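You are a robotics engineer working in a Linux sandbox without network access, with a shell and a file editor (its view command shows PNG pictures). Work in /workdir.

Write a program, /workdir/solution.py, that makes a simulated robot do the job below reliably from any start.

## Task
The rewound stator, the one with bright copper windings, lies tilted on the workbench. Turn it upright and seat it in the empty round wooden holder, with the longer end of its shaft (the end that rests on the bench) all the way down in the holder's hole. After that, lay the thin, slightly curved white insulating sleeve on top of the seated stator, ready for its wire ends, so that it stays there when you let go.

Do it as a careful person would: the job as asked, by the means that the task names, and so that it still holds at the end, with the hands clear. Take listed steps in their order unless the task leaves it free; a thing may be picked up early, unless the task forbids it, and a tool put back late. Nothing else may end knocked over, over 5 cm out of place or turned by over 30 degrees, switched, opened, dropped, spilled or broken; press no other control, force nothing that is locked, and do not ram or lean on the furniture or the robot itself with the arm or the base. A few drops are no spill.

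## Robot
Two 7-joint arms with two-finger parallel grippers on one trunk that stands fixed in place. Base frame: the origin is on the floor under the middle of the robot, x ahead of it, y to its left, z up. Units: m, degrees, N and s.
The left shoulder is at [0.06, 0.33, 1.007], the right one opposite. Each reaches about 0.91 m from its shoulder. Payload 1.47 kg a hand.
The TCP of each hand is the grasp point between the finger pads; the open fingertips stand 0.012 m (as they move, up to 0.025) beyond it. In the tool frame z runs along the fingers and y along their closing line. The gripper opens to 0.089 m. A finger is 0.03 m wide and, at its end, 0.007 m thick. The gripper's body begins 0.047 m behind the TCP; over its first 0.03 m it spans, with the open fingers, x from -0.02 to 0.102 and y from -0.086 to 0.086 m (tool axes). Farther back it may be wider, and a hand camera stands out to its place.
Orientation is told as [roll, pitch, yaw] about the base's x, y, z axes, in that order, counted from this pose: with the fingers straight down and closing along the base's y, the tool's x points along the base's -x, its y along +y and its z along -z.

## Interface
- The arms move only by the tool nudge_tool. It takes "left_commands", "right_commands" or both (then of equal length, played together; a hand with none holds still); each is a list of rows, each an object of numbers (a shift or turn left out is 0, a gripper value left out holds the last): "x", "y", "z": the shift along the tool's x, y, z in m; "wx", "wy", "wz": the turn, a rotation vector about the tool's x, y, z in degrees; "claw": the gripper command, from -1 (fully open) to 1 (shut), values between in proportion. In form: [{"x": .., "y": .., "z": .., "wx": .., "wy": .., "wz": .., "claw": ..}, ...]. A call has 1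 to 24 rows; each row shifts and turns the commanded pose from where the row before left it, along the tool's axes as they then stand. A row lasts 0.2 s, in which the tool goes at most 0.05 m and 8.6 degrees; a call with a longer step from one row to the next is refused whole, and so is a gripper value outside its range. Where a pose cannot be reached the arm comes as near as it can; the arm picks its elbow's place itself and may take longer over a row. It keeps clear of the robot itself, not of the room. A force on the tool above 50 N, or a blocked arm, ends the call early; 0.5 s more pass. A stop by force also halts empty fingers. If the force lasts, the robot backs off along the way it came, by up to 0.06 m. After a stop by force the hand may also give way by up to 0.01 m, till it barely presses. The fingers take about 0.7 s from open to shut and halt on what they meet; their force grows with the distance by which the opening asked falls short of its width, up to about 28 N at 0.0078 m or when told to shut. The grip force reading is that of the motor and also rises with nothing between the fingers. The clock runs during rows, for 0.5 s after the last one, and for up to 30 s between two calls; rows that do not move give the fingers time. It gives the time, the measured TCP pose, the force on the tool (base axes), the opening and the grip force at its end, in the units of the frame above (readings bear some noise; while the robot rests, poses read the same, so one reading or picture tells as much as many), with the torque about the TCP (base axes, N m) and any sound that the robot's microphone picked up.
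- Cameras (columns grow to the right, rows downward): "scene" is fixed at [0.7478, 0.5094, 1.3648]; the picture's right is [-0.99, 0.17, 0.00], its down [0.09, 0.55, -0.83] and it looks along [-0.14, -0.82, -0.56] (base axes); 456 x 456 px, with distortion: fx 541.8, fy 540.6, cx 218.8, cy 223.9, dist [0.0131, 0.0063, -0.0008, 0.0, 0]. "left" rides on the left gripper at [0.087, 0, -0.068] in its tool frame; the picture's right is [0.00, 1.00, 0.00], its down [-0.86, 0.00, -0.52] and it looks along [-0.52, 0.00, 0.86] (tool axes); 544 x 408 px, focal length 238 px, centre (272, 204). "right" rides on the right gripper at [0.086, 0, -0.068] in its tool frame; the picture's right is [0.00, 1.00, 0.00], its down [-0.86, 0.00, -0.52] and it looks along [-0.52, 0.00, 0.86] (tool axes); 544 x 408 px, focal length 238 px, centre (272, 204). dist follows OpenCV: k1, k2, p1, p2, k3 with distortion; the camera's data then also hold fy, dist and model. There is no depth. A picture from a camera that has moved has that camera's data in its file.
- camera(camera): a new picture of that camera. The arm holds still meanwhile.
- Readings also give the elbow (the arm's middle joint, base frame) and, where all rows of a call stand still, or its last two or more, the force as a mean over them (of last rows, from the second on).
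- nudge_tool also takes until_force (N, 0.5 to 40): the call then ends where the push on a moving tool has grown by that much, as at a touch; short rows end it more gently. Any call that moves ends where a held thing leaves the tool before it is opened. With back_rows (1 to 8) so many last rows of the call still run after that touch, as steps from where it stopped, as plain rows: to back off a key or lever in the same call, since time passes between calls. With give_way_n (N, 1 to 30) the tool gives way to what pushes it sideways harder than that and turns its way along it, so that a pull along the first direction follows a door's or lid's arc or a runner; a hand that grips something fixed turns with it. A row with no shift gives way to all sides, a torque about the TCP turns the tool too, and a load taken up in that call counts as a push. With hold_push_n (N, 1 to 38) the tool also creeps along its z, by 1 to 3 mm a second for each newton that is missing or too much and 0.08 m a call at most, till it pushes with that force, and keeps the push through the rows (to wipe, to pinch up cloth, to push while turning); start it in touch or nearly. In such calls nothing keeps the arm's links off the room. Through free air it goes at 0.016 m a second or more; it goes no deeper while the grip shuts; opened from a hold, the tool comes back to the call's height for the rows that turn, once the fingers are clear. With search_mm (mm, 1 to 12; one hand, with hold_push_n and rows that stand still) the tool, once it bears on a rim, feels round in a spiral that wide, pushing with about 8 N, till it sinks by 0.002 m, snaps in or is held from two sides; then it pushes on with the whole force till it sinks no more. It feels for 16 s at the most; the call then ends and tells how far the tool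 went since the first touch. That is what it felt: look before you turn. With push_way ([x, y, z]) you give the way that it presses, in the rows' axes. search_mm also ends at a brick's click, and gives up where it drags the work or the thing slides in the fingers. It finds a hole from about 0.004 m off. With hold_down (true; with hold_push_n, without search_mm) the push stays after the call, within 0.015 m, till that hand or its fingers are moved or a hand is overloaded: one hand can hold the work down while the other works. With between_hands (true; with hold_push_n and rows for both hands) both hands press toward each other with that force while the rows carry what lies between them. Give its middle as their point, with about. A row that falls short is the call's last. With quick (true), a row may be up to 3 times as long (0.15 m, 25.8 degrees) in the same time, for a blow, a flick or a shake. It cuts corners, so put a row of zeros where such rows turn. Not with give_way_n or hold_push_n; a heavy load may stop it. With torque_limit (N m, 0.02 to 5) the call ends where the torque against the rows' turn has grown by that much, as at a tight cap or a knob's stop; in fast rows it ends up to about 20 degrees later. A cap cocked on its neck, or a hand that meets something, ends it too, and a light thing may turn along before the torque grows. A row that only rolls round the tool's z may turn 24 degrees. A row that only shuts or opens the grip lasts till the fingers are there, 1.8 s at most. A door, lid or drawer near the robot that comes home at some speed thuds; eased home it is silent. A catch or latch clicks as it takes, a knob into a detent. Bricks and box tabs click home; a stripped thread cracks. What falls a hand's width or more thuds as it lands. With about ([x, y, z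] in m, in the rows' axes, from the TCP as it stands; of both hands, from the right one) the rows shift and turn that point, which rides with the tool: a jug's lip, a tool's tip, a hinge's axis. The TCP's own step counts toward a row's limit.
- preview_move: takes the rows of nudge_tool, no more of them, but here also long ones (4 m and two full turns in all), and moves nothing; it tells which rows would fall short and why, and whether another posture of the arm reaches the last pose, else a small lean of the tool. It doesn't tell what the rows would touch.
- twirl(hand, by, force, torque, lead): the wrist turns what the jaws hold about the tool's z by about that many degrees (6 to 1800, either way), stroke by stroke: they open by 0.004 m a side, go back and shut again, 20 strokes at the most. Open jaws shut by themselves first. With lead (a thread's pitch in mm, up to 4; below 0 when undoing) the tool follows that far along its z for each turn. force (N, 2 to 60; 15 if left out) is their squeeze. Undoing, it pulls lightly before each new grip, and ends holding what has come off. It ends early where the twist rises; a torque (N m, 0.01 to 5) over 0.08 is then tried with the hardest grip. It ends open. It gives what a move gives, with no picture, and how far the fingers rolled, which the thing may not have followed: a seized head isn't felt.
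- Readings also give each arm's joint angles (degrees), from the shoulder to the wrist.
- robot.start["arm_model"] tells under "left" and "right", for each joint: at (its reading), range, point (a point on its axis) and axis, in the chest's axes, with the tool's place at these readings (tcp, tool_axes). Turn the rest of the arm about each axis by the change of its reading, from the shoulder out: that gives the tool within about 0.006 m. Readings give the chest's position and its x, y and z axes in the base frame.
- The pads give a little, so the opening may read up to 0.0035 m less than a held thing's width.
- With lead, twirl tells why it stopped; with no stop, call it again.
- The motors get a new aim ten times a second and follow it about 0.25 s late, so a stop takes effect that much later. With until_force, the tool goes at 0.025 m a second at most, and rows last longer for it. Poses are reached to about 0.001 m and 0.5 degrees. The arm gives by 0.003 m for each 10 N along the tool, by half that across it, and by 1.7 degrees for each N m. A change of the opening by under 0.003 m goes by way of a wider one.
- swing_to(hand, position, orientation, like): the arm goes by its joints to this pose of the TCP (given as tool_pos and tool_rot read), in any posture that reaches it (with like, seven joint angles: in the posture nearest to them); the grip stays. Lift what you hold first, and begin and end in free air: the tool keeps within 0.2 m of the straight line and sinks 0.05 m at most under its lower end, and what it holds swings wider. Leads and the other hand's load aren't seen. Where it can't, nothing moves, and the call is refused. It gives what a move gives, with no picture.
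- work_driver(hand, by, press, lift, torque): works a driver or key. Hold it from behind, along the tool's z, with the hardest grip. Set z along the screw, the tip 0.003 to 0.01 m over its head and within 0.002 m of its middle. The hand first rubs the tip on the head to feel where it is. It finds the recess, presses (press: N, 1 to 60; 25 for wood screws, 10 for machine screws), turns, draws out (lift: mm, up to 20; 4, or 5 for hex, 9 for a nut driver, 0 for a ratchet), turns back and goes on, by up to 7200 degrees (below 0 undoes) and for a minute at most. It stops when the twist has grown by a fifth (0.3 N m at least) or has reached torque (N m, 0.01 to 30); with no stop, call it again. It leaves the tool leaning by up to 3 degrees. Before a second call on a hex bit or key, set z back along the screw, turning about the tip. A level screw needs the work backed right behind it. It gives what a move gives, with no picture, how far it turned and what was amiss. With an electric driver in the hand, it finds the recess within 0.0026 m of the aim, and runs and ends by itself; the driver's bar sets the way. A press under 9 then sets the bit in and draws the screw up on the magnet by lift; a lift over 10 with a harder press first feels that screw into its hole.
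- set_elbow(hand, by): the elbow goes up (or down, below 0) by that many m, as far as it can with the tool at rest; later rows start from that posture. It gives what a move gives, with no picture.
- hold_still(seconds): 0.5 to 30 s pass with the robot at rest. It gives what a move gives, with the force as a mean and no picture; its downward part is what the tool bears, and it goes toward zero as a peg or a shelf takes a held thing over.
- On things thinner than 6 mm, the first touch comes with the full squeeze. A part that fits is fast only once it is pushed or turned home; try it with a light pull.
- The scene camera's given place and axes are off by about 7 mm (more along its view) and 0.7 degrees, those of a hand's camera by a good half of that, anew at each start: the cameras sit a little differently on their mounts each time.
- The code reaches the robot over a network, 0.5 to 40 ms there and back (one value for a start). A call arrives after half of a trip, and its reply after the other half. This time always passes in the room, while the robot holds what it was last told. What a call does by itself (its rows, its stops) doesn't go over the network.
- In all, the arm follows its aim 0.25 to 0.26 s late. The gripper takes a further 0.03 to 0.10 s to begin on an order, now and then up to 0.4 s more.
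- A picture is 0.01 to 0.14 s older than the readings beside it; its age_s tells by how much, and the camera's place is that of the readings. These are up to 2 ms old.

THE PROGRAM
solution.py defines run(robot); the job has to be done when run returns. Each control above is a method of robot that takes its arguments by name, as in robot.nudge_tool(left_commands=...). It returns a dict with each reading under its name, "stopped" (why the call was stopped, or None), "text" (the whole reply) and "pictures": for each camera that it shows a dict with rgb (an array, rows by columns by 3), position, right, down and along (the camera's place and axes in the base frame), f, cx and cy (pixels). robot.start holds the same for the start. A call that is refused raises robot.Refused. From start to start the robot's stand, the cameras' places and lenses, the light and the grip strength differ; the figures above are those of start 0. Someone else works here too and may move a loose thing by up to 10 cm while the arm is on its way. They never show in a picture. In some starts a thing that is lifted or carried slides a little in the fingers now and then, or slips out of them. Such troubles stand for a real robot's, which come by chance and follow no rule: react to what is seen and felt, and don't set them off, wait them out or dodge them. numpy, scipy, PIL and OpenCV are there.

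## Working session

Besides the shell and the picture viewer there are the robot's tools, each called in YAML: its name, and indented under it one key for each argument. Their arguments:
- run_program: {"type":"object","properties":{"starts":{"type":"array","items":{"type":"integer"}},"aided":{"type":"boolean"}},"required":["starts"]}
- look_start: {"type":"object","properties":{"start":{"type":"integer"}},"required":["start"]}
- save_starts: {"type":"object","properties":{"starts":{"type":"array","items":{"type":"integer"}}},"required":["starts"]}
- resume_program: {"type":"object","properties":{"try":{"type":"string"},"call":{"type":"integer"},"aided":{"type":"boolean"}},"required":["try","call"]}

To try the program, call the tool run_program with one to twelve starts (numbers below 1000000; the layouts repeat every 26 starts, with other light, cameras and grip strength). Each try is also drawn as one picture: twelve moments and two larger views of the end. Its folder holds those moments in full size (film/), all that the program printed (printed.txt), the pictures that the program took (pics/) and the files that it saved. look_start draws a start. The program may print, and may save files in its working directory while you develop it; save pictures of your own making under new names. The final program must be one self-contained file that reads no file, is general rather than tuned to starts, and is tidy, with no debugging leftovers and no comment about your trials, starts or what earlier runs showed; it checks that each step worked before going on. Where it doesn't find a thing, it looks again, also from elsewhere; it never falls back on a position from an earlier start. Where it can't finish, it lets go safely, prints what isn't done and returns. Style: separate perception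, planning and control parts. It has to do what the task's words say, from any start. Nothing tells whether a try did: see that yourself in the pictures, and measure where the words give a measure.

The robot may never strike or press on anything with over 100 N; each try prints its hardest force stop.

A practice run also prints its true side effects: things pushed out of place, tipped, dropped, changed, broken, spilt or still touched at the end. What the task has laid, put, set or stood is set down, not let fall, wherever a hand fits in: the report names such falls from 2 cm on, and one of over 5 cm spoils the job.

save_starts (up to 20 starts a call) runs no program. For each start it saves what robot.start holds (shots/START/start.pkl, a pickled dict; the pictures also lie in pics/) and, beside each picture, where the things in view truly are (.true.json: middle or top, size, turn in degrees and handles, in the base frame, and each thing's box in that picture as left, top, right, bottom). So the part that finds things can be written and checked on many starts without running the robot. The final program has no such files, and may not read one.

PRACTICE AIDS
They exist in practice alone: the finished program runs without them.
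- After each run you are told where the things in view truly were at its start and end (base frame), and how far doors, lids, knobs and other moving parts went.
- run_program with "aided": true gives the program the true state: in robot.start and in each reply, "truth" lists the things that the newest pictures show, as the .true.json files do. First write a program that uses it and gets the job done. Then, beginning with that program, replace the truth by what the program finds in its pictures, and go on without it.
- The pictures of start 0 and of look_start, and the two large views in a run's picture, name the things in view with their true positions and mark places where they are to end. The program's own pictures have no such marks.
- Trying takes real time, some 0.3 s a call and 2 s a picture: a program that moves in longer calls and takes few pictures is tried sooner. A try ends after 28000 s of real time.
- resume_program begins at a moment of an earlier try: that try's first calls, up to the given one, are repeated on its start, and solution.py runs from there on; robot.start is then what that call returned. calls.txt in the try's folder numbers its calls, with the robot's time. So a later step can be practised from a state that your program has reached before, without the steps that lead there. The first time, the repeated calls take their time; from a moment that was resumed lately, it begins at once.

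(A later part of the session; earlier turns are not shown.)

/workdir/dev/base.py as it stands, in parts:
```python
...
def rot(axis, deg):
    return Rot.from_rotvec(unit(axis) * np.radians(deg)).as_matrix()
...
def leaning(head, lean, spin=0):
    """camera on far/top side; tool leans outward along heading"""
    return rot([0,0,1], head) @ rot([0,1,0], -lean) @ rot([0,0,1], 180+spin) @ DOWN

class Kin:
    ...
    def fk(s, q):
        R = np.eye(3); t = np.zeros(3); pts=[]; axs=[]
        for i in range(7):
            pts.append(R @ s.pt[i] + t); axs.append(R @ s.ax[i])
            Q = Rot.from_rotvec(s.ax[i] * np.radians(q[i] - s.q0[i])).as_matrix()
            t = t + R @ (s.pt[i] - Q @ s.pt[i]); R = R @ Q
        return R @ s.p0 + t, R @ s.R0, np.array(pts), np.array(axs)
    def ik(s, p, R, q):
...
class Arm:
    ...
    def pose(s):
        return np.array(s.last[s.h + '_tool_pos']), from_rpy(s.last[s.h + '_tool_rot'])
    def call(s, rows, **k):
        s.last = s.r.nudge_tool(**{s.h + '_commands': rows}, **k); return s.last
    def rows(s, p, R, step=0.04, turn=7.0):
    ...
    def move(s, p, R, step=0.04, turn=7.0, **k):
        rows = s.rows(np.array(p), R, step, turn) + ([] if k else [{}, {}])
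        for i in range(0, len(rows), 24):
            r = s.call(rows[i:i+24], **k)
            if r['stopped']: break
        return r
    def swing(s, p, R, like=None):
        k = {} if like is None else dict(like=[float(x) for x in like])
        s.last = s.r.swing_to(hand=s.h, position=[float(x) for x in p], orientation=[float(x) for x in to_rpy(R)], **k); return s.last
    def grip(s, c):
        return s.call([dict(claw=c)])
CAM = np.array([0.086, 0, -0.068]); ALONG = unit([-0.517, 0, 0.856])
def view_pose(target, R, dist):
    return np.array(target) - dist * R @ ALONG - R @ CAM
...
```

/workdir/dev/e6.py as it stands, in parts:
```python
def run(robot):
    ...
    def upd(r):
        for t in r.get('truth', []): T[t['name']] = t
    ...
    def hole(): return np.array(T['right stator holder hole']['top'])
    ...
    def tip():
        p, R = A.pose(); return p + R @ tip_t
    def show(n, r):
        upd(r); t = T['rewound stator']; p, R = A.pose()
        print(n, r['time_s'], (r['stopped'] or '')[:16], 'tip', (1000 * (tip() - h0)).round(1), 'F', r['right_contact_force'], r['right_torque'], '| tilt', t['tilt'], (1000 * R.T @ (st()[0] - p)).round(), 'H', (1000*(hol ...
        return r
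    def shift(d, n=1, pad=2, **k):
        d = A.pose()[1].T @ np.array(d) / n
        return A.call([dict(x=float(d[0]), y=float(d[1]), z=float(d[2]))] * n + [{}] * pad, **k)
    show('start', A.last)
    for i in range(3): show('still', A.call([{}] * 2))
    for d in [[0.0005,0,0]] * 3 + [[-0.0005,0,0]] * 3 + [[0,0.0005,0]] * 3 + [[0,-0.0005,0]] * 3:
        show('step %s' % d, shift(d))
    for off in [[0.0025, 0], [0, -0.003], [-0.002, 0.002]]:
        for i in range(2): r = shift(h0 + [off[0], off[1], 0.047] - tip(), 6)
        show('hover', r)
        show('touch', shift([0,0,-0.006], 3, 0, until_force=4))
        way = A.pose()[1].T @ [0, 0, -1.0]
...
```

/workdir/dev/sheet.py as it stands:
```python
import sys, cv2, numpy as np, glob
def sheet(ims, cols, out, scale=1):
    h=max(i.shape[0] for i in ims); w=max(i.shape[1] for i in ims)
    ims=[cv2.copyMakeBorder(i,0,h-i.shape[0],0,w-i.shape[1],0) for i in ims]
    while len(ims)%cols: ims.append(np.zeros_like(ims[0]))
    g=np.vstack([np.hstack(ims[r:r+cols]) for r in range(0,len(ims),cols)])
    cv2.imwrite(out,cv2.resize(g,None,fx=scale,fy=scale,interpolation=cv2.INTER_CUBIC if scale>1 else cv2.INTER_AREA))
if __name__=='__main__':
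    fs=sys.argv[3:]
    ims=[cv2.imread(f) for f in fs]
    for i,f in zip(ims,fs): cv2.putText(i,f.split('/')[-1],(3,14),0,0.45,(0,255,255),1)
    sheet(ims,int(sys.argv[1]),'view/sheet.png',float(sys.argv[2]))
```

```bash
cd /workdir; cat $(ls -d runs/011*)/out.txt | sed 's/  */ /g; s/, /,/g'
```

```text
start 38.1 tip [-0. -1.2 47. ] F [-0.3,0.0,-7.2] [-0.04,0.03,0.02] | tilt 1 [-53. 0. 13.] H [0. 0.] []
still 39.1 tip [-0. -1.2 47. ] F [0.1,0.4,-7.4] [-0.04,0.03,-0.01] | tilt 1 [-53. 0. 13.] H [0. 0.] []
still 40.0 tip [-0. -1.2 47. ] F [0.2,-0.6,-7.8] [0.0,0.05,-0.02] | tilt 1 [-53. 0. 13.] H [0. 0.] []
still 41.0 tip [-0. -1.2 47. ] F [-0.4,1.1,-6.5] [-0.03,0.05,-0.03] | tilt 1 [-53. 0. 13.] H [0. 0.] []
step [0.0005,0,0] 42.1 tip [-0. -1.2 47. ] F [0.2,0.0,-7.7] [-0.01,0.06,0.01] | tilt 1 [-53. 0. 13.] H [0. 0.] []
step [0.0005,0,0] 43.2 tip [ 0.5 -1.1 47. ] F [-0.6,0.8,-7.4] [0.0,0.07,-0.04] | tilt 1 [-53. 0. 14.] H [0. 0.] []
step [0.0005,0,0] 44.4 tip [ 0.5 -1. 47.1] F [-0.1,0.3,-6.9] [-0.02,0.06,-0.01] | tilt 1 [-53. 1. 14.] H [0. 0.] []
step [-0.0005,0,0] 45.5 tip [ 0.5 -1. 47.1] F [-0.5,0.3,-7.5] [-0.02,0.06,0.03] | tilt 1 [-53. 1. 14.] H [0. 0.] []
step [-0.0005,0,0] 46.6 tip [-0.2 -1.6 46.3] F [-0.3,0.1,-7.2] [0.0,0.03,0.02] | tilt 1 [-54. -0. 14.] H [0. 0.] []
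step [-0.0005,0,0] 47.8 tip [-1.2 -1.3 46.5] F [0.4,-0.4,-7.7] [-0.05,0.06,0.01] | tilt 1 [-53. 0. 14.] H [0. 0.] []
step [0,0.0005,0] 48.9 tip [-1.3 -1.3 46.4] F [-0.8,0.1,-7.3] [-0.01,0.04,-0.04] | tilt 1 [-54. 0. 14.] H [0. 0.] []
step [0,0.0005,0] 50.2 tip [-0.5 -0.1 46.1] F [0.3,-0.8,-7.6] [-0.04,0.03,0.04] | tilt 1 [-53. -1. 14.] H [0. 0.] []
step [0,0.0005,0] 51.3 tip [-0.6 0.8 46.7] F [0.8,0.1,-7.8] [-0.02,0.04,-0.01] | tilt 1 [-53. 0. 14.] H [0. 0.] []
step [0,-0.0005,0] 52.4 tip [-1.5 0.2 47. ] F [0.6,0.1,-8.0] [-0.01,-0.01,0.01] | tilt 1 [-53. -0. 14.] H [0. 0.] []
step [0,-0.0005,0] 53.6 tip [-1.5 0.2 46.9] F [0.4,-0.4,-7.8] [-0.03,0.03,0.01] | tilt 1 [-53. -0. 14.] H [0. 0.] []
step [0,-0.0005,0] 54.7 tip [-1.4 -0.9 46.6] F [0.8,-0.3,-7.9] [-0.02,0.05,0.01] | tilt 1 [-53. -0. 14.] H [0. 0.] []
hover 59.0 tip [ 2.2 -0.1 47. ] F [-0.4,-0.1,-8.1] [-0.05,0.07,0.0] | tilt 1 [-53. 0. 14.] H [0. 0.] []
touch 60.5 stopped in row 3 tip [ 2.8 -0.1 44.2] F [-0.3,0.3,-4.3] [-0.03,0.03,-0.01] | tilt 1 [-54. -0. 14.] H [0. 0.] []
search 71.8 stopped in row 3 tip [-2.6 1.5 0.3] F [0.0,0.5,-3.4] [-0.04,0.0,-0.03] | tilt 2 [-54. -0. 13.] H [-3. 1.] ['the right tool went since the first touch: [-0.004,-0.0007,-0.0438]']
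up 74.8 tip [-3.5 1.2 48. ] F [-0.7,0.0,-8.4] [-0.02,0.04,-0.03] | tilt 2 [-53. -0. 13.] H [-3. 2.] []
hover 79.0 tip [ 0.2 -3.3 47.2] F [0.2,-0.9,-7.1] [-0.01,0.06,0.0] | tilt 2 [-54. 0. 13.] H [0. 0.] []
touch 80.4 stopped in row 3 tip [ 0.4 -3.8 44.3] F [0.8,-0.8,-3.8] [-0.04,0.02,0.02] | tilt 2 [-54. -0. 12.] H [0. 0.] []
search 90.2 stopped in row 3 tip [ 4.6 -3.1 0.3] F [0.3,0.6,-3.5] [-0.01,-0.04,0.0] | tilt 4 [-54. 1. 11.] H [ 1. -3.] ['the right tool went since the first touch: [0.0044,-0.0004,-0.044]']
up 93.1 tip [ 5.2 -3.6 48.3] F [-0.5,0.3,-8.1] [-0.02,0.02,0.01] | tilt 4 [-54. -0. 10.] H [ 0. -4.] []
hover 97.4 tip [-3. 1.5 46.7] F [0.5,-0.1,-7.2] [-0.05,0.07,0.02] | tilt 4 [-53. 0. 11.] H [0. 0.] []
touch 98.8 stopped in row 3 tip [-2.8 2. 44.3] F [0.2,-0.7,-4.8] [-0.03,0.04,0.0] | tilt 4 [-54. -0. 12.] H [0. 0.] []
search 115.7 tip [ 1.8 -0.5 44. ] F [1.1,2.5,0.3] [0.36,-0.22,0.03] | tilt 4 [-53. -0. 14.] H [ 1. -1.] ['the right tool went since the first touch: [0.0034,-0.004,-0.0001]']
up 118.6 tip [-0.4 -3.5 46. ] F [-0.8,-0.1,-7.5] [-0.01,0.05,0.02] | tilt 3 [-53. -0. 14.] H [ 1. -1.] []
```

```bash
cd /workdir; python3 - <<'E'
s=open('dev/e6.py').read()
i=s.index("    show('start', A.last)")
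s=s[:i]+'''    offs = [[x, y] for x in (0, 1.2, -1.2, 2.2, -2.2) for y in (0, 1.2, -1.2, 2.2, -2.2) if abs(x) + abs(y) < 3.5]
    for off in offs:
        goal = h0 + [off[0] / 1000, off[1] / 1000, 0.046]
        for i in range(4):
            if np.linalg.norm(goal - tip()) < 0.0005: break
            r = shift(goal - tip(), 2, 1)
        a = (1000 * (tip() - h0)).round(1)
        r = shift([0,0,-0.006], 4, 0, until_force=3); upd(r)
        print(a, (1000 * (tip() - h0)).round(1), 'IN ' if tip()[2] - h0[2] < 0.043 else 'rim', r['right_torque'], T['rewound stator']['tilt'], (1000*(hole() - h0))[:2].round(), file=out)
        shift([0, 0, h0[2] + 0.047 - tip()[2]], 3, 0)
    out.close()
'''
open('dev/e7.py','w').write(s)
E
cat dev/base.py dev/e7.py > solution.py
```

```text
(no output)
```

resume_program:
  try: "runs/010_start4"
  call: 31
  aided: true

```text
start 4: the program ran to its end; ended at 169 s after 112 calls; force stops 0; side effects: stator is still touched; picture: runs/012_start4/film.png
truly, at the start (base frame, m): rewound stator middle [0.768, -0.234, 0.799], turned 98.0 degrees; right stator holder hole top [0.775, -0.11, 0.766], turned -90.0 degrees; curved glass sleeve middle [0.739, 0.0, 0.762]
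truly, at the end (base frame, m): rewound stator middle [0.775, -0.111, 0.873], turned 104.0 degrees; right stator holder hole top [0.775, -0.11, 0.766], turned -90.0 degrees; curved glass sleeve middle [0.739, 0.0, 0.762]; right stator wire end middle [0.746, -0.093, 0.905]; left stator wire end middle [0.758, -0.142, 0.904]; wooden stator holder middle [0.775, -0.11, 0.785], turned -90.0 degrees; blue mixer knob middle [0.879, -0.102, 0.77], turned -2.0 degrees; brass screw middle [0.845, -0.043, 0.762], turned 55.0 degrees; large rubber foot middle [0.865, -0.055, 0.764], turned -90.0 degrees; small rubber foot middle [0.841, -0.021, 0.764], turned -90.0 degrees; medium rubber foot middle [0.863, -0.042, 0.764], turned -90.0 degrees; fan stand spindle middle [0.927, -0.229, 0.844], turned to -0.0 degrees (shut 0.0, open 360.0); nylon coupling block middle [0.932, -0.152, 0.763], turned -145.0 degrees; small fan stand middle [0.927, -0.229, 0.8], turned -90.0 degrees; slot paper middle [0.791, 0.058, 0.76], turned -122.0 degrees; green long-nose pliers handle middle [0.885, 0.032, 0.765], turned to -0.0 degrees (shut 2.0, open -22.0)
truly, parts that move: fan stand spindle turns from 0 (shut) to 360 (open) degrees: -0 at the start, -0 to -0 on the way, -0 at the end; green long-nose pliers handle turns from 2 (shut) to -22 (open) degrees: -0 at the start, -0 to -0 on the way, -0 at the end
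```

```bash
cd /workdir; cat $(ls -d runs/012*)/out.txt | sed 's/  */ /g; s/, /,/g'
```

```text
[ 0.5 -0.1 47.1] [ 0.2 0.1 44.2] rim [-0.01,0.07,0.0] 2 [0. 0.]
[-0.3 1.1 46.3] [ 0.8 2. 44.1] rim [0.01,0.03,-0.03] 2 [0. 0.]
[-0. -1.5 46.1] [ 0.4 -1.5 44.1] rim [-0.03,0.05,0.0] 1 [0. 0.]
[-0.1 1.3 45. ] [ 0.4 1.6 44.1] rim [-0.04,0.01,-0.01] 1 [0. 0.]
[-0.4 -2.4 45.3] [-0.9 -1.7 39.7] IN [-0.03,0.04,-0.02] 1 [0. 0.]
[ 1.5 -0.1 45.4] [ 2. 0.2 44. ] rim [-0.04,0.0,0.03] 1 [0. 0.]
[ 1.2 0.7 46.3] [ 1. 1.3 44.3] rim [0.01,0.08,0.0] 1 [0. 0.]
[ 1.1 -0.9 46.3] [ 1.8 -0.7 44. ] rim [-0.03,0.05,-0.01] 1 [0. 0.]
[ 1.4 2.1 46.2] [ 1.7 2. 44.2] rim [-0.03,0.04,0.01] 1 [0. 0.]
[ 0.8 -2. 45.5] [ 1.7 -1.9 44.1] rim [-0.05,-0.01,0.0] 1 [0. 0.]
[-0.9 -0.1 46. ] [-0.2 -0. 44. ] rim [0.02,0.01,-0.01] 1 [0. 0.]
[-1.5 1.8 46. ] [-0.6 1.7 44.1] rim [0.01,0.09,0.04] 1 [0. 0.]
[-0.8 -1.2 46.1] [-0.5 -1.1 39.6] IN [-0.01,0.06,-0.01] 1 [0. 0.]
[-1.8 1.7 45.6] [-1.3 1.6 43.9] rim [0.0,0.04,0.03] 1 [0. 0.]
[-1.1 -2.2 46.4] [-0.5 -2.5 41. ] IN [-0.04,0.1,0.01] 1 [0. 0.]
[ 1.8 0.1 46.2] [ 2.6 -0. 44.1] rim [0.02,0.04,-0.02] 1 [0. 0.]
[ 2.3 1.4 46.1] [ 3.1 0.2 44.1] rim [-0.06,-0.03,0.01] 1 [0. 0.]
[ 2. -1.3 46.4] [ 2.5 -0.9 44.4] rim [-0.01,0.01,0.01] 1 [0. 0.]
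[-1.8 0.6 46. ] [-2.5 0.4 44.2] rim [0.06,0.05,0.0] 2 [0. 0.]
[-2.3 1.1 46.1] [-2.1 1.5 44. ] rim [0.01,0.03,0.0] 1 [0. 0.]
[-2.1 -1.4 46.1] [-0.8 -0.8 39.5] IN [0.01,0.04,0.0] 1 [0. 0.]
```

```bash
cd /workdir; cat > dev/vis.py <<'E'
import sys; sys.path.insert(0,'dev')
from base import *
class View:
    def __init__(s, pic, mount=np.zeros(6)):
        s.pic = pic; s.rgb = pic['rgb']; s.f = pic['f']; s.c = np.array([pic['cx'], pic['cy']]) - 0.5
        s.set(mount)
    def set(s, mount):
        U, _, Vt = np.linalg.svd(np.array([s.pic['right'], s.pic['down'], s.pic['along']]).T)
        A = U @ Vt
        s.pos = np.array(s.pic['position']) + A @ mount[:3]
        s.R = A @ Rot.from_rotvec(mount[3:]).as_matrix()
    def project(s, P):
        d = (P - s.pos) @ s.R
        return s.c + s.f * d[..., :2] / np.maximum(d[..., 2:], 1e-4)
    def rays(s, uv):
        n = (np.asarray(uv, float) - s.c) / s.f
        return np.concatenate([n, np.ones_like(n[..., :1])], -1) @ s.R.T
    def on_level(s, uv, z):
        r = s.rays(uv); return s.pos + r * ((z - s.pos[2]) / r[..., 2:])
def load(d):
    st, log = pickle.load(open(d + '/log.pkl', 'rb')); return st, log
def truth(r, name):
    for t in r['truth']:
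        if t['name'] == name: return t
def free_mask(shape):
    m = np.full(shape[:2], 255, np.uint8)
    cv2.fillPoly(m, [np.array([[0,408],[0,365],[60,325],[150,232],[195,232],[200,370],[344,370],[349,232],[394,232],[484,325],[544,365],[544,408]])], 0)
    return m
def features(v):
    g = cv2.cvtColor(v.rgb, cv2.COLOR_RGB2GRAY)
    k, d = cv2.SIFT_create(2500, contrastThreshold=0.015, enable_precise_upscale=True).detectAndCompute(g, free_mask(g.shape))
    d = np.sqrt(d / d.sum(1, keepdims=True))
    keep = np.array([x.size for x in k]) < 9
    return np.array([x.pt for x in k])[keep], d[keep]
def epi(a, b, ua, ub):
    ra, rb = a.rays(ua), b.rays(ub); t = b.pos - a.pos
    na, nb = np.cross(t, rb), np.cross(t, ra)
    return a.f * np.sum(ra * na, -1) / np.sqrt(np.sum((na @ a.R[:, :2]) ** 2, -1) + np.sum((nb @ b.R[:, :2]) ** 2, -1))
def calibrate(views, verbose=False):
    F = [features(v) for v in views]; pairs = []
    for i in range(len(views)):
        for j in range(i):
            m = [(a.queryIdx, a.trainIdx) for a, b in cv2.BFMatcher().knnMatch(F[i][1], F[j][1], k=2) if a.distance < 0.8 * b.distance]
            m = np.array(m); ua, ub = F[i][0][m[:, 0]], F[j][0][m[:, 1]]
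            ok = np.abs(epi(views[i], views[j], ua, ub)) < 15
            pairs.append((views[i], views[j], ua[ok], ub[ok]))
    S = np.array([0.004] * 3 + [0.007] * 3)
    def res(x):
        for v in views: v.set(x * S)
        return np.concatenate([epi(*p) for p in pairs] + [0.3 * x])
    x = np.zeros(6)
    for fs in (3, 1, 0.4):
        o = least_squares(res, x, loss='cauchy', f_scale=fs); x = o.x
    r = res(x)
    if verbose: print([len(p[2]) for p in pairs], 'med', np.median(np.abs(r)).round(3), 'sd', (np.sqrt(np.diag(np.linalg.inv(o.jac.T @ o.jac))) * S * 0.3 * 1000).round(2))
    return x * S
def hole_px(v, H):
    uv = v.project(H); r = int(0.011 * v.f / np.linalg.norm(H - v.pos)) 
    g = np.arange(-0.012, 0.0121, 0.0002); X, Y = np.meshgrid(g, g)
    P = H + np.stack([X, Y, 0 * X], -1); uv = v.project(P).astype(np.float32)
    im = cv2.remap(v.rgb[..., 0].astype(np.float32), uv[..., 0], uv[..., 1], cv2.INTER_CUBIC)
    th = np.linspace(0, 2 * np.pi, 48, endpoint=False); rr = np.arange(0.004, 0.0105, 0.0001); pts = []
    for t in th:
        q = np.stack([np.cos(t) * rr, np.sin(t) * rr], -1); pq = ((q + 0.012) / 0.0002).astype(np.float32)
        pr = cv2.remap(im, pq[None, :, 0], pq[None, :, 1], cv2.INTER_LINEAR)[0]
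        from scipy.ndimage import gaussian_filter1d
        pts.append(q[np.argmax(gaussian_filter1d(pr, 4, order=1))])
    pts = np.array(pts)
    o = least_squares(lambda x: 1000 * (np.linalg.norm(pts - x[:2], axis=1) - x[2]), [0, 0, 0.0075], loss='cauchy', f_scale=0.2)
    return 1000 * o.x
if __name__ == '__main__':
    np.set_printoptions(suppress=True, linewidth=200)
    for s in range(1, 11):
        st, log = load(f'runs/010_start{s}'); L = {}
        for n, r in log: L.setdefault(n, r)
        V = {n: View(L[n]['pictures']['right']) for n in ['s1', 's2', 's3', 's4', 'h', 'top', 'pre']}
        t = time.time(); m = calibrate([V[n] for n in ['s1', 's2', 's3', 's4', 'h', 'top']], s < 3)
        for v in V.values(): v.set(m)
        H = np.array(truth(L['h'], 'right stator holder hole')['top']); H[2] = 0.81
        print(s, (m * 1000).round(1), round(time.time() - t, 1), [hole_px(V[n], H).round(1).tolist() for n in ['s2', 's3', 's4', 'h', 'top', 'pre']])
E
python3 dev/vis.py
```

```text
[59, 78, 70, 33, 16, 49, 84, 82, 35, 21, 57, 37, 49, 69, 107] med 0.351 sd [0.12 0.18 0.28 0.37 0.38 0.35]
1 [ 0.7  3.  -3.4  7.9  5.6  5.7] 2.9 [[-0.1, -0.6, 8.1], [-0.3, -0.0, 8.3], [-0.5, 0.3, 8.1], [0.2, 0.4, 7.5], [-0.6, 0.4, 8.4], [-1.4, 0.2, 8.5]]
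[39, 75, 64, 41, 18, 57, 116, 81, 52, 36, 63, 43, 65, 76, 148] med 0.332 sd [0.1  0.17 0.3  0.35 0.32 0.32]
2 [-1.5 -1.  -3.6 -3.   0.   1.7] 2.4 [[0.5, -0.9, 8.3], [0.4, 0.1, 8.4], [0.1, 0.2, 8.3], [0.7, -0.0, 8.0], [-0.1, 0.2, 8.6], [-0.9, 0.7, 8.7]]
3 [2.9 2.7 2.  1.6 9.1 1.1] 2.4 [[0.8, -0.0, 8.5], [0.8, 0.5, 8.4], [0.6, 0.7, 8.5], [1.0, 0.9, 7.8], [0.3, 1.0, 8.6], [-0.1, 0.7, 8.7]]
4 [ 1.8  3.8  3.1 -7.2  0.  -0.4] 1.8 [[-0.2, 0.1, 8.8], [-0.1, 1.0, 8.7], [-0.1, 1.5, 8.5], [0.3, 1.1, 7.7], [-0.6, 1.2, 8.7], [-1.3, 1.3, 8.8]]
5 [-1.9  3.1  2.3  3.2  6.3 -1.9] 2.9 [[0.8, -0.9, 8.4], [0.6, -0.7, 8.4], [0.4, -0.5, 8.3], [1.6, -0.8, 7.6], [0.5, -0.5, 8.5], [0.2, -0.8, 8.7]]
6 [ 0.5  0.6  1.4 -1.8 -6.8 -6. ] 2.3 [[0.6, -0.7, 8.5], [0.7, -0.1, 8.6], [0.4, 0.1, 8.6], [0.8, -0.1, 8.1], [0.2, -0.0, 8.7], [-0.1, -0.3, 8.8]]
7 [-2.7  2.1 -6.  -4.5 -7.8 -2.7] 2.2 [[0.3, -0.2, 8.7], [0.5, 0.3, 8.7], [0.1, 0.7, 8.6], [1.1, 1.0, 7.8], [0.2, 0.8, 8.6], [-0.3, 1.1, 8.8]]
8 [ 2.4 -0.6 10.1  2.1  5.4 -1.2] 2.7 [[0.2, -0.4, 8.5], [0.1, -0.3, 8.5], [-0.2, -0.3, 8.5], [0.5, 0.0, 8.2], [-0.2, -0.1, 8.6], [-0.3, -0.0, 8.8]]
9 [ 1.9  0.8 -2.5  2.8 -2.3 -1.2] 2.2 [[0.3, -0.7, 8.7], [0.2, -0.1, 8.7], [-0.0, 0.3, 8.7], [1.0, -0.0, 7.8], [-0.3, 0.2, 8.7], [-1.0, 0.4, 8.8]]
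10 [-0.9  1.   3.2 -4.9  4.6  5.2] 2.1 [[0.2, -0.1, 8.6], [0.1, 0.3, 8.7], [-0.2, 1.1, 8.6], [-0.2, 0.5, 8.7], [-0.4, 1.0, 8.7], [-0.7, 0.7, 8.8]]
```

```bash
cd /workdir; cat > dev/z3.py <<'E'
from vis import *
from sheet import sheet
ims=[]
for s in (1,4):
    st, log = load(f'runs/010_start{s}'); L = {}
    for n, r in log: L.setdefault(n, r)
    V = {n: View(L[n]['pictures']['right']) for n in ['s1', 's2', 's3', 's4', 'h', 'top', 'pre','up']}
    m = calibrate([V[n] for n in ['s1', 's2', 's3', 's4', 'h', 'top']])
    for v in V.values(): v.set(m)
    H = np.array(truth(L['h'], 'right stator holder hole')['top']); H[2] = 0.81
    for n in ['s3','h','top','up']:
        g = np.arange(-0.06, 0.06, 0.0003); X, Y = np.meshgrid(g, g)
        uv = V[n].project(H + np.stack([X, Y, 0 * X], -1)).astype(np.float32)
        im = cv2.remap(V[n].rgb, uv[..., 0], uv[..., 1], cv2.INTER_CUBIC)[..., ::-1].copy()
        for r,z in ((0.0075,0.81),(0.021,0.81),(0.055,0.772),(0.055,0.76)):
            for t in np.linspace(0,6.283,24,endpoint=False):
                q=V[n].on_level(V[n].project(np.array([H[0]+r*np.cos(t),H[1]+r*np.sin(t),z])),0.81)-H
                cv2.circle(im,(int(round((q[0]+0.06)/0.0003)),int(round((q[1]+0.06)/0.0003))),1,(255,0,0) if z>0.765 else (0,255,0),-1)
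        ims.append(im)
sheet(ims,4,'view/sheet.png')
E
python3 dev/z3.py
```

```text
(no output)
```

View /workdir/view/sheet.png

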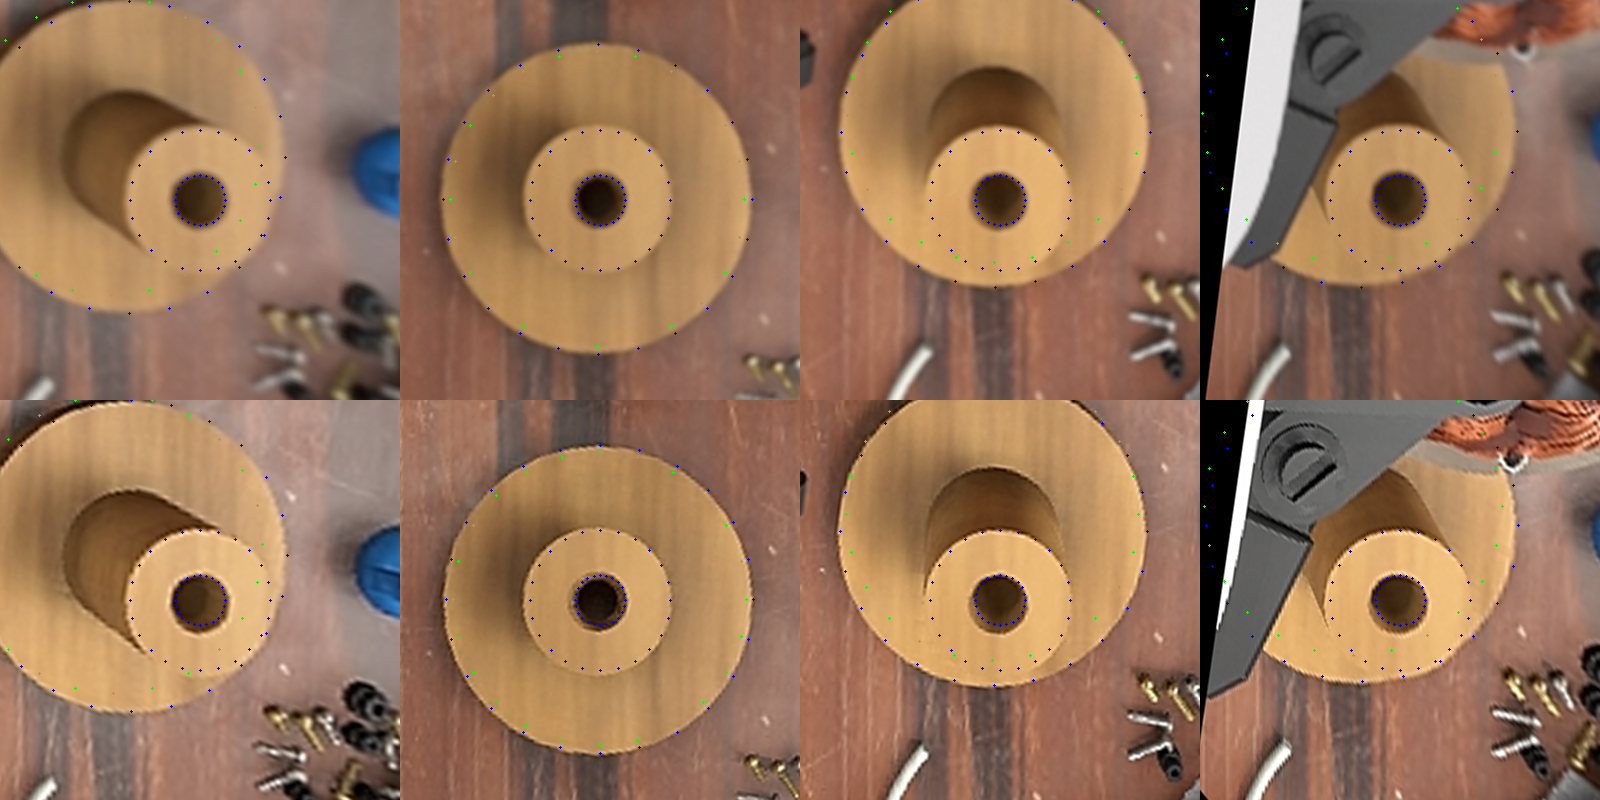

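```bash
cd /workdir; cat > dev/z4.py <<'E'
from vis import *
from sheet import sheet
ims=[]
for s,n,k in [(1,'at',0),(1,'grip',0),(1,'up',0),(3,'at',0),(3,'grip',0),(3,'over',0),(9,'grip',0),(9,'down',1),(6,'over',0),(2,'down',3),(7,'over',0),(8,'over',0)]:
    st, log = load(f'runs/010_start{s}')
    r=[r for m,r in log if m==n][k]
    im=r['pictures']['right']['rgb'][208:398,162:382,::-1]
    ims.append(cv2.resize(im,None,fx=2.6,fy=2.6,interpolation=cv2.INTER_CUBIC))
sheet(ims,3,'view/sheet.png')
E
python3 dev/z4.py
```

```text
(no output)
```

View /workdir/view/sheet.png

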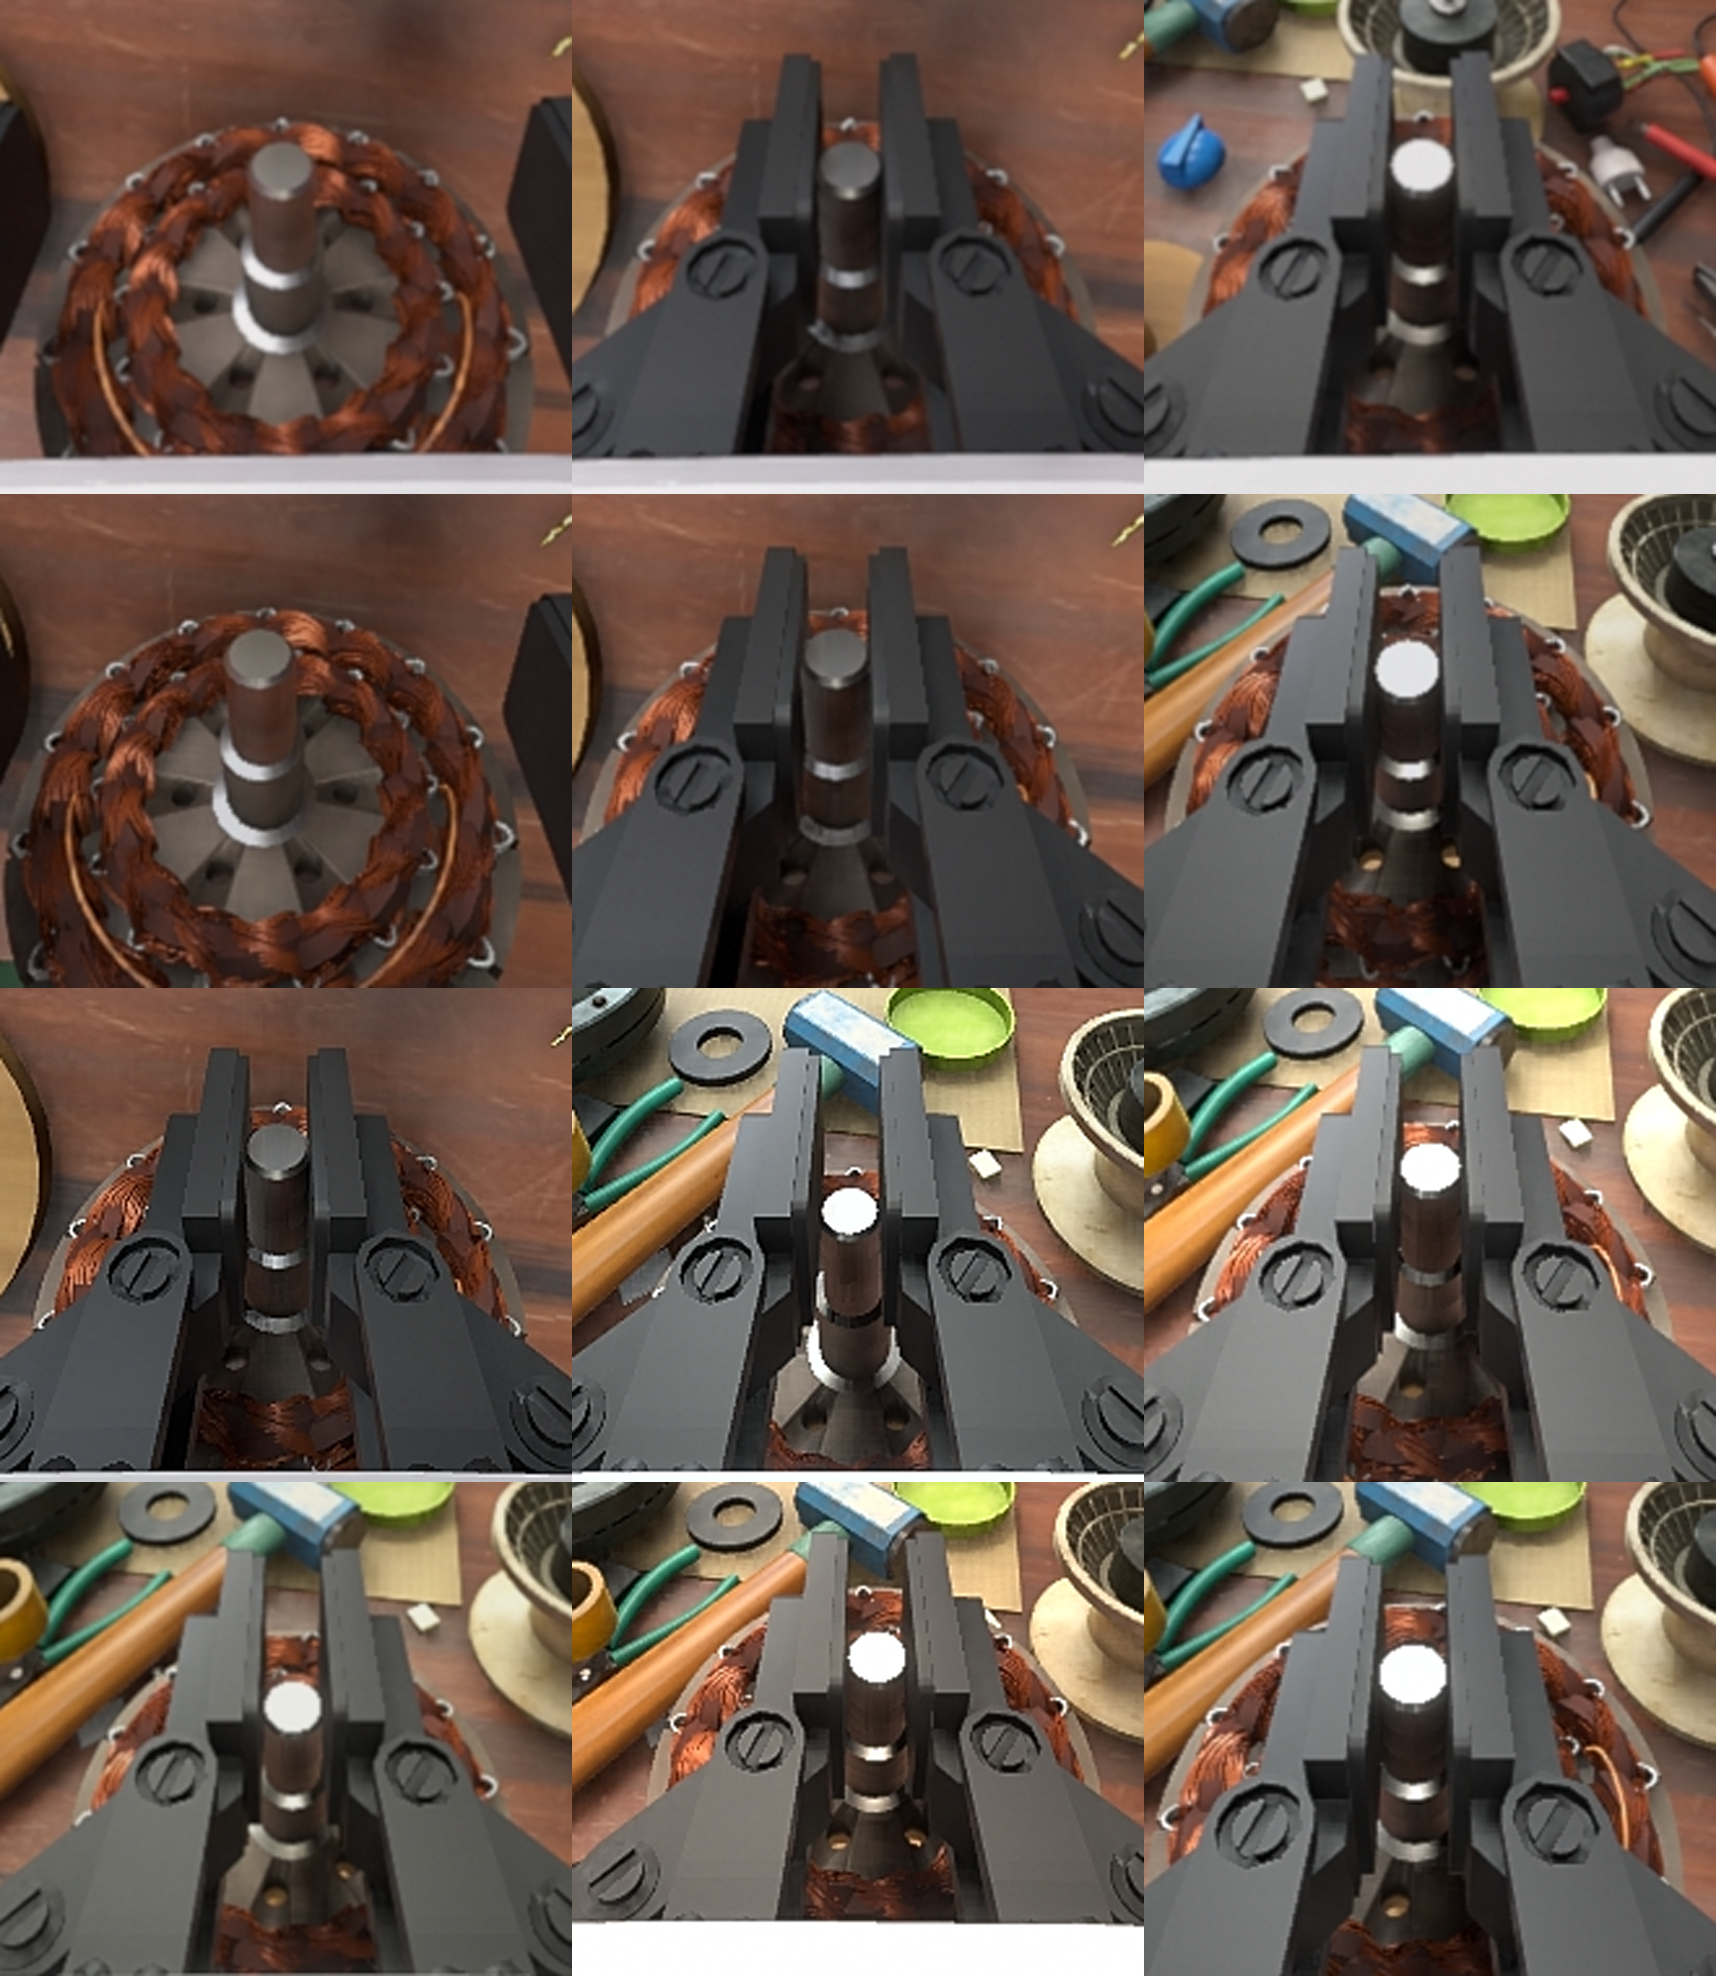

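```bash
cd /workdir; cat >> dev/base.py <<'E'
def follow(A, poses, pad=1, **k):
    p0, R0 = A.pose(); rows = []
    for p, R in poses:
        d = R0.T @ (p - p0); w = np.degrees(Rot.from_matrix(R0.T @ R).as_rotvec())
        rows.append(dict(x=float(d[0]), y=float(d[1]), z=float(d[2]), wx=float(w[0]), wy=float(w[1]), wz=float(w[2]))); p0, R0 = p, R
    rows += [{}] * pad
    for i in range(0, len(rows), 24):
        r = A.call(rows[i:i+24], **k)
        if r['stopped']: break
    return r
E
cat > dev/e8.py <<'E'
def run(robot):
    log = []; out = open('out.txt', 'w')
    try: go(robot, log, out)
    finally: pickle.dump((robot.start, log), open('log.pkl', 'wb')); out.close()
def go(robot, log, out):
    A = Arm(robot, 'right'); K = Kin(robot.start, 'right'); L = Arm(robot, 'left'); KL = Kin(robot.start, 'left')
    T = {}
    def upd(r):
        for t in r.get('truth', []): T[t['name']] = t
    upd(robot.start)
    def st():
        t = T['rewound stator']
        return np.array(t['centre']), rot([0,0,1], t['yaw'] - 90) @ rot([0,1,0], t['tilt']) @ [0,0,1]
    def hole(): return np.array(T['right stator holder hole']['top'])
    def show(n, r):
        upd(r); t = T['rewound stator']; p, R = A.pose()
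        print(n, r['time_s'], (r['stopped'] or '')[:60], 'F', r['right_contact_force'][2], 'w', r['right_grip_width'], r['right_grip_force'], '|', t['centre'], t['yaw'], t['tilt'], '|', (1000 * R.T @ (st()[0] - p)).round(), 'H', hole()[:2], file=out)
        return r
    def snap(name, cam='right'):
        r = robot.camera(camera=cam); r['arm'] = {k: v for k, v in A.last.items() if k != 'pictures'}; upd(r); log.append((name, r))
    R = leaning(-25, 40); p = view_pose([0.72, 0.05, 0.76], R, 0.40)
    q, e = KL.ik(p, R, [20, 30, 0, 100, 0, 40, 10]); print(q, e, file=out)
    L.swing(p, R, q); L.call([dict(claw=0.8)]); snap('l1', 'left')
    R = leaning(-65, 80); C = hole() + rot([0,0,1], 115) @ [0.24, 0, 0.204]; p = C - R @ CAM
    r = L.move(p, R); print(r['left_tool_pos'], p, r['left_joint angles'], r['stopped'], file=out); snap('l2', 'left')
    R = leaning(15, 31); p = view_pose([0.70, -0.2, 0.76], R, 0.45)
    q, e = K.ik(p, R, [10, 40, 0, 120, 0, 60, 10])
    show('swing', A.swing(p, R, q)); A.call([{}]); snap('s1')
    for n, R, d in [('s3', leaning(10, 60), 0.28), ('s2', leaning(10, 30, 60), 0.3)]:
        A.move(view_pose((st()[0] + hole()) / 2, R, d), R); snap(n)
    R = leaning(12, 31); A.move(view_pose(hole() + [0, 0, 0.044], R, 0.2), R); snap('h')
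    for i in range(3):
        c, a = st(); head = np.degrees(np.arctan2(a[1], a[0]))
        R = leaning(head, 31); show('top', A.move(view_pose(c, R, 0.21), R)); snap('top')
        if np.linalg.norm(st()[0] - c) > 0.003: continue
        R = leaning(head, 28); g = c + 0.0535 * a + R[:, 2] * -0.006
        show('pre', A.move(g - 0.05 * R[:, 2], R)); snap('pre')
        if np.linalg.norm(st()[0] - c) < 0.003: break
    A.move(g, R, step=0.015); show('at', A.move(g, R)); snap('at')
    show('grip', A.grip(1)); snap('grip'); snap('grip_l', 'left')
    def lost(): return A.last['right_grip_width'] < 0.008
    def after():
        A.call([{}] * 10); show('lost', A.last); snap('lost'); snap('lost_l', 'left')
        p, R = A.pose(); A.move(p + [0,0,0.08], R); A.grip(-1)
        R = leaning(10, 31); show('look', A.move(view_pose(hole() + [0,-0.06,0.04], R, 0.3), R)); snap('lostlook')
    c, a = st(); p, R = A.pose(); tip = c - 0.061 * a
    w = np.cross(a, [0, 0, 1]); ang = np.degrees(np.arcsin(np.linalg.norm(w))); poses = []
    for k in range(1, 21):
        f = k / 20; Q = rot([0,0,1], 20 * f * f) @ rot(w, ang * f); u = np.clip((f - 0.4) / 0.6, 0, 1)
        t = tip + [0.05 * u * u, 0, 0]; t[2] = 0.76 + 0.006 * np.sin(np.radians(ang * (1 - f))) + 0.008 * u
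        poses.append((t + Q @ (p - tip), Q @ R))
    show('turn', follow(A, poses[:10], 0))
    if lost(): return after()
    show('turn', follow(A, poses[10:]))
    if lost(): return after()
    snap('turn'); snap('turn_l', 'left')
    p, R = A.pose()
    show('up', A.move(p + [0, 0, 0.058], R, step=0.012))
    if lost(): return after()
    c, a = st(); p, R = A.pose(); tip = c - 0.061 * a
    show('over', A.move(p + hole() + [0, 0, 0.060] - tip, R, step=0.015)); snap('over'); snap('over_l', 'left')
    if lost(): return after()
    for off in [(0,0),(0,-1.3),(1.3,0),(0,1.3),(-1.3,0),(-1.5,-1.5),(1.5,-1.5),(1.5,1.5),(-1.5,1.5)]:
        c, a = st(); p, R = A.pose(); tip = c - 0.061 * a
        A.move(p + hole() + [off[0]/1000, off[1]/1000, 0.048] - tip, R, step=0.015); snap('hover'); snap('hover_l', 'left')
        if lost(): return after()
        p, R = A.pose()
        show('down', A.move(p - [0, 0, 0.06], R, step=0.004, until_force=6)); snap('down_l', 'left')
        if st()[0][2] < 0.83: break
    show('open', A.grip(0)); snap('open_l', 'left')
    p, R = A.pose()
    A.move(p + [-0.01,0,0.05], R, step=0.015)
    R = leaning(8, 31); show('look', A.move(view_pose(hole() + [0,0,0.085], R, 0.2), R)); A.grip(-1); snap('look')
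E
cat dev/base.py dev/e8.py > solution.py; cat > /tmp/t.py <<'E'
import sys; sys.path.insert(0,'dev')
from base import *
st=pickle.load(open('shots/0/start.pkl','rb')); KL=Kin(st,'left')
R = leaning(-25, 40); p = view_pose([0.72, 0.05, 0.76], R, 0.40); q,e=KL.ik(p,R,[20, 30, 0, 100, 0, 40, 10]); print(p,q.round(),e)
for H in ([0.775,-0.16,0.766],[0.725,-0.11,0.766],[0.85,-0.22,0.766]):
    R = leaning(-65, 80); C = np.array(H) + rot([0,0,1], 115) @ [0.24, 0, 0.204]; p = C - R @ CAM
    q2,e=KL.ik(p,R,q); print(p,q2.round(),e,KL.fk(q2)[2][[3,4]].round(2))
E
python3 /tmp/t.py
```

```text
[0.64401336 0.08543315 1.0478464 ] [ 18.   6.   4. 115.   3.  20.  -5.] 6.993348628483221e-05
[0.69556179 0.01035579 0.87349846] [ -37.   85.   80.  102.   41.    1. -128.] 2.3569311554375405e-05 [[0.32 0.47 1.02]
 [0.54 0.2  0.96]]
[0.64556179 0.06035579 0.87349846] [ -18.   38.   32.  112.  105.   48. -154.] 1.8013567743333887e-06 [[0.27 0.37 1.21]
 [0.52 0.26 0.98]]
[ 0.77056179 -0.04964421  0.87349846] [ -19.   91.   79.   77.   11.    8. -100.] 2.0940320721583516e-06 [[0.35 0.38 0.99]
 [0.6  0.14 0.93]]
```

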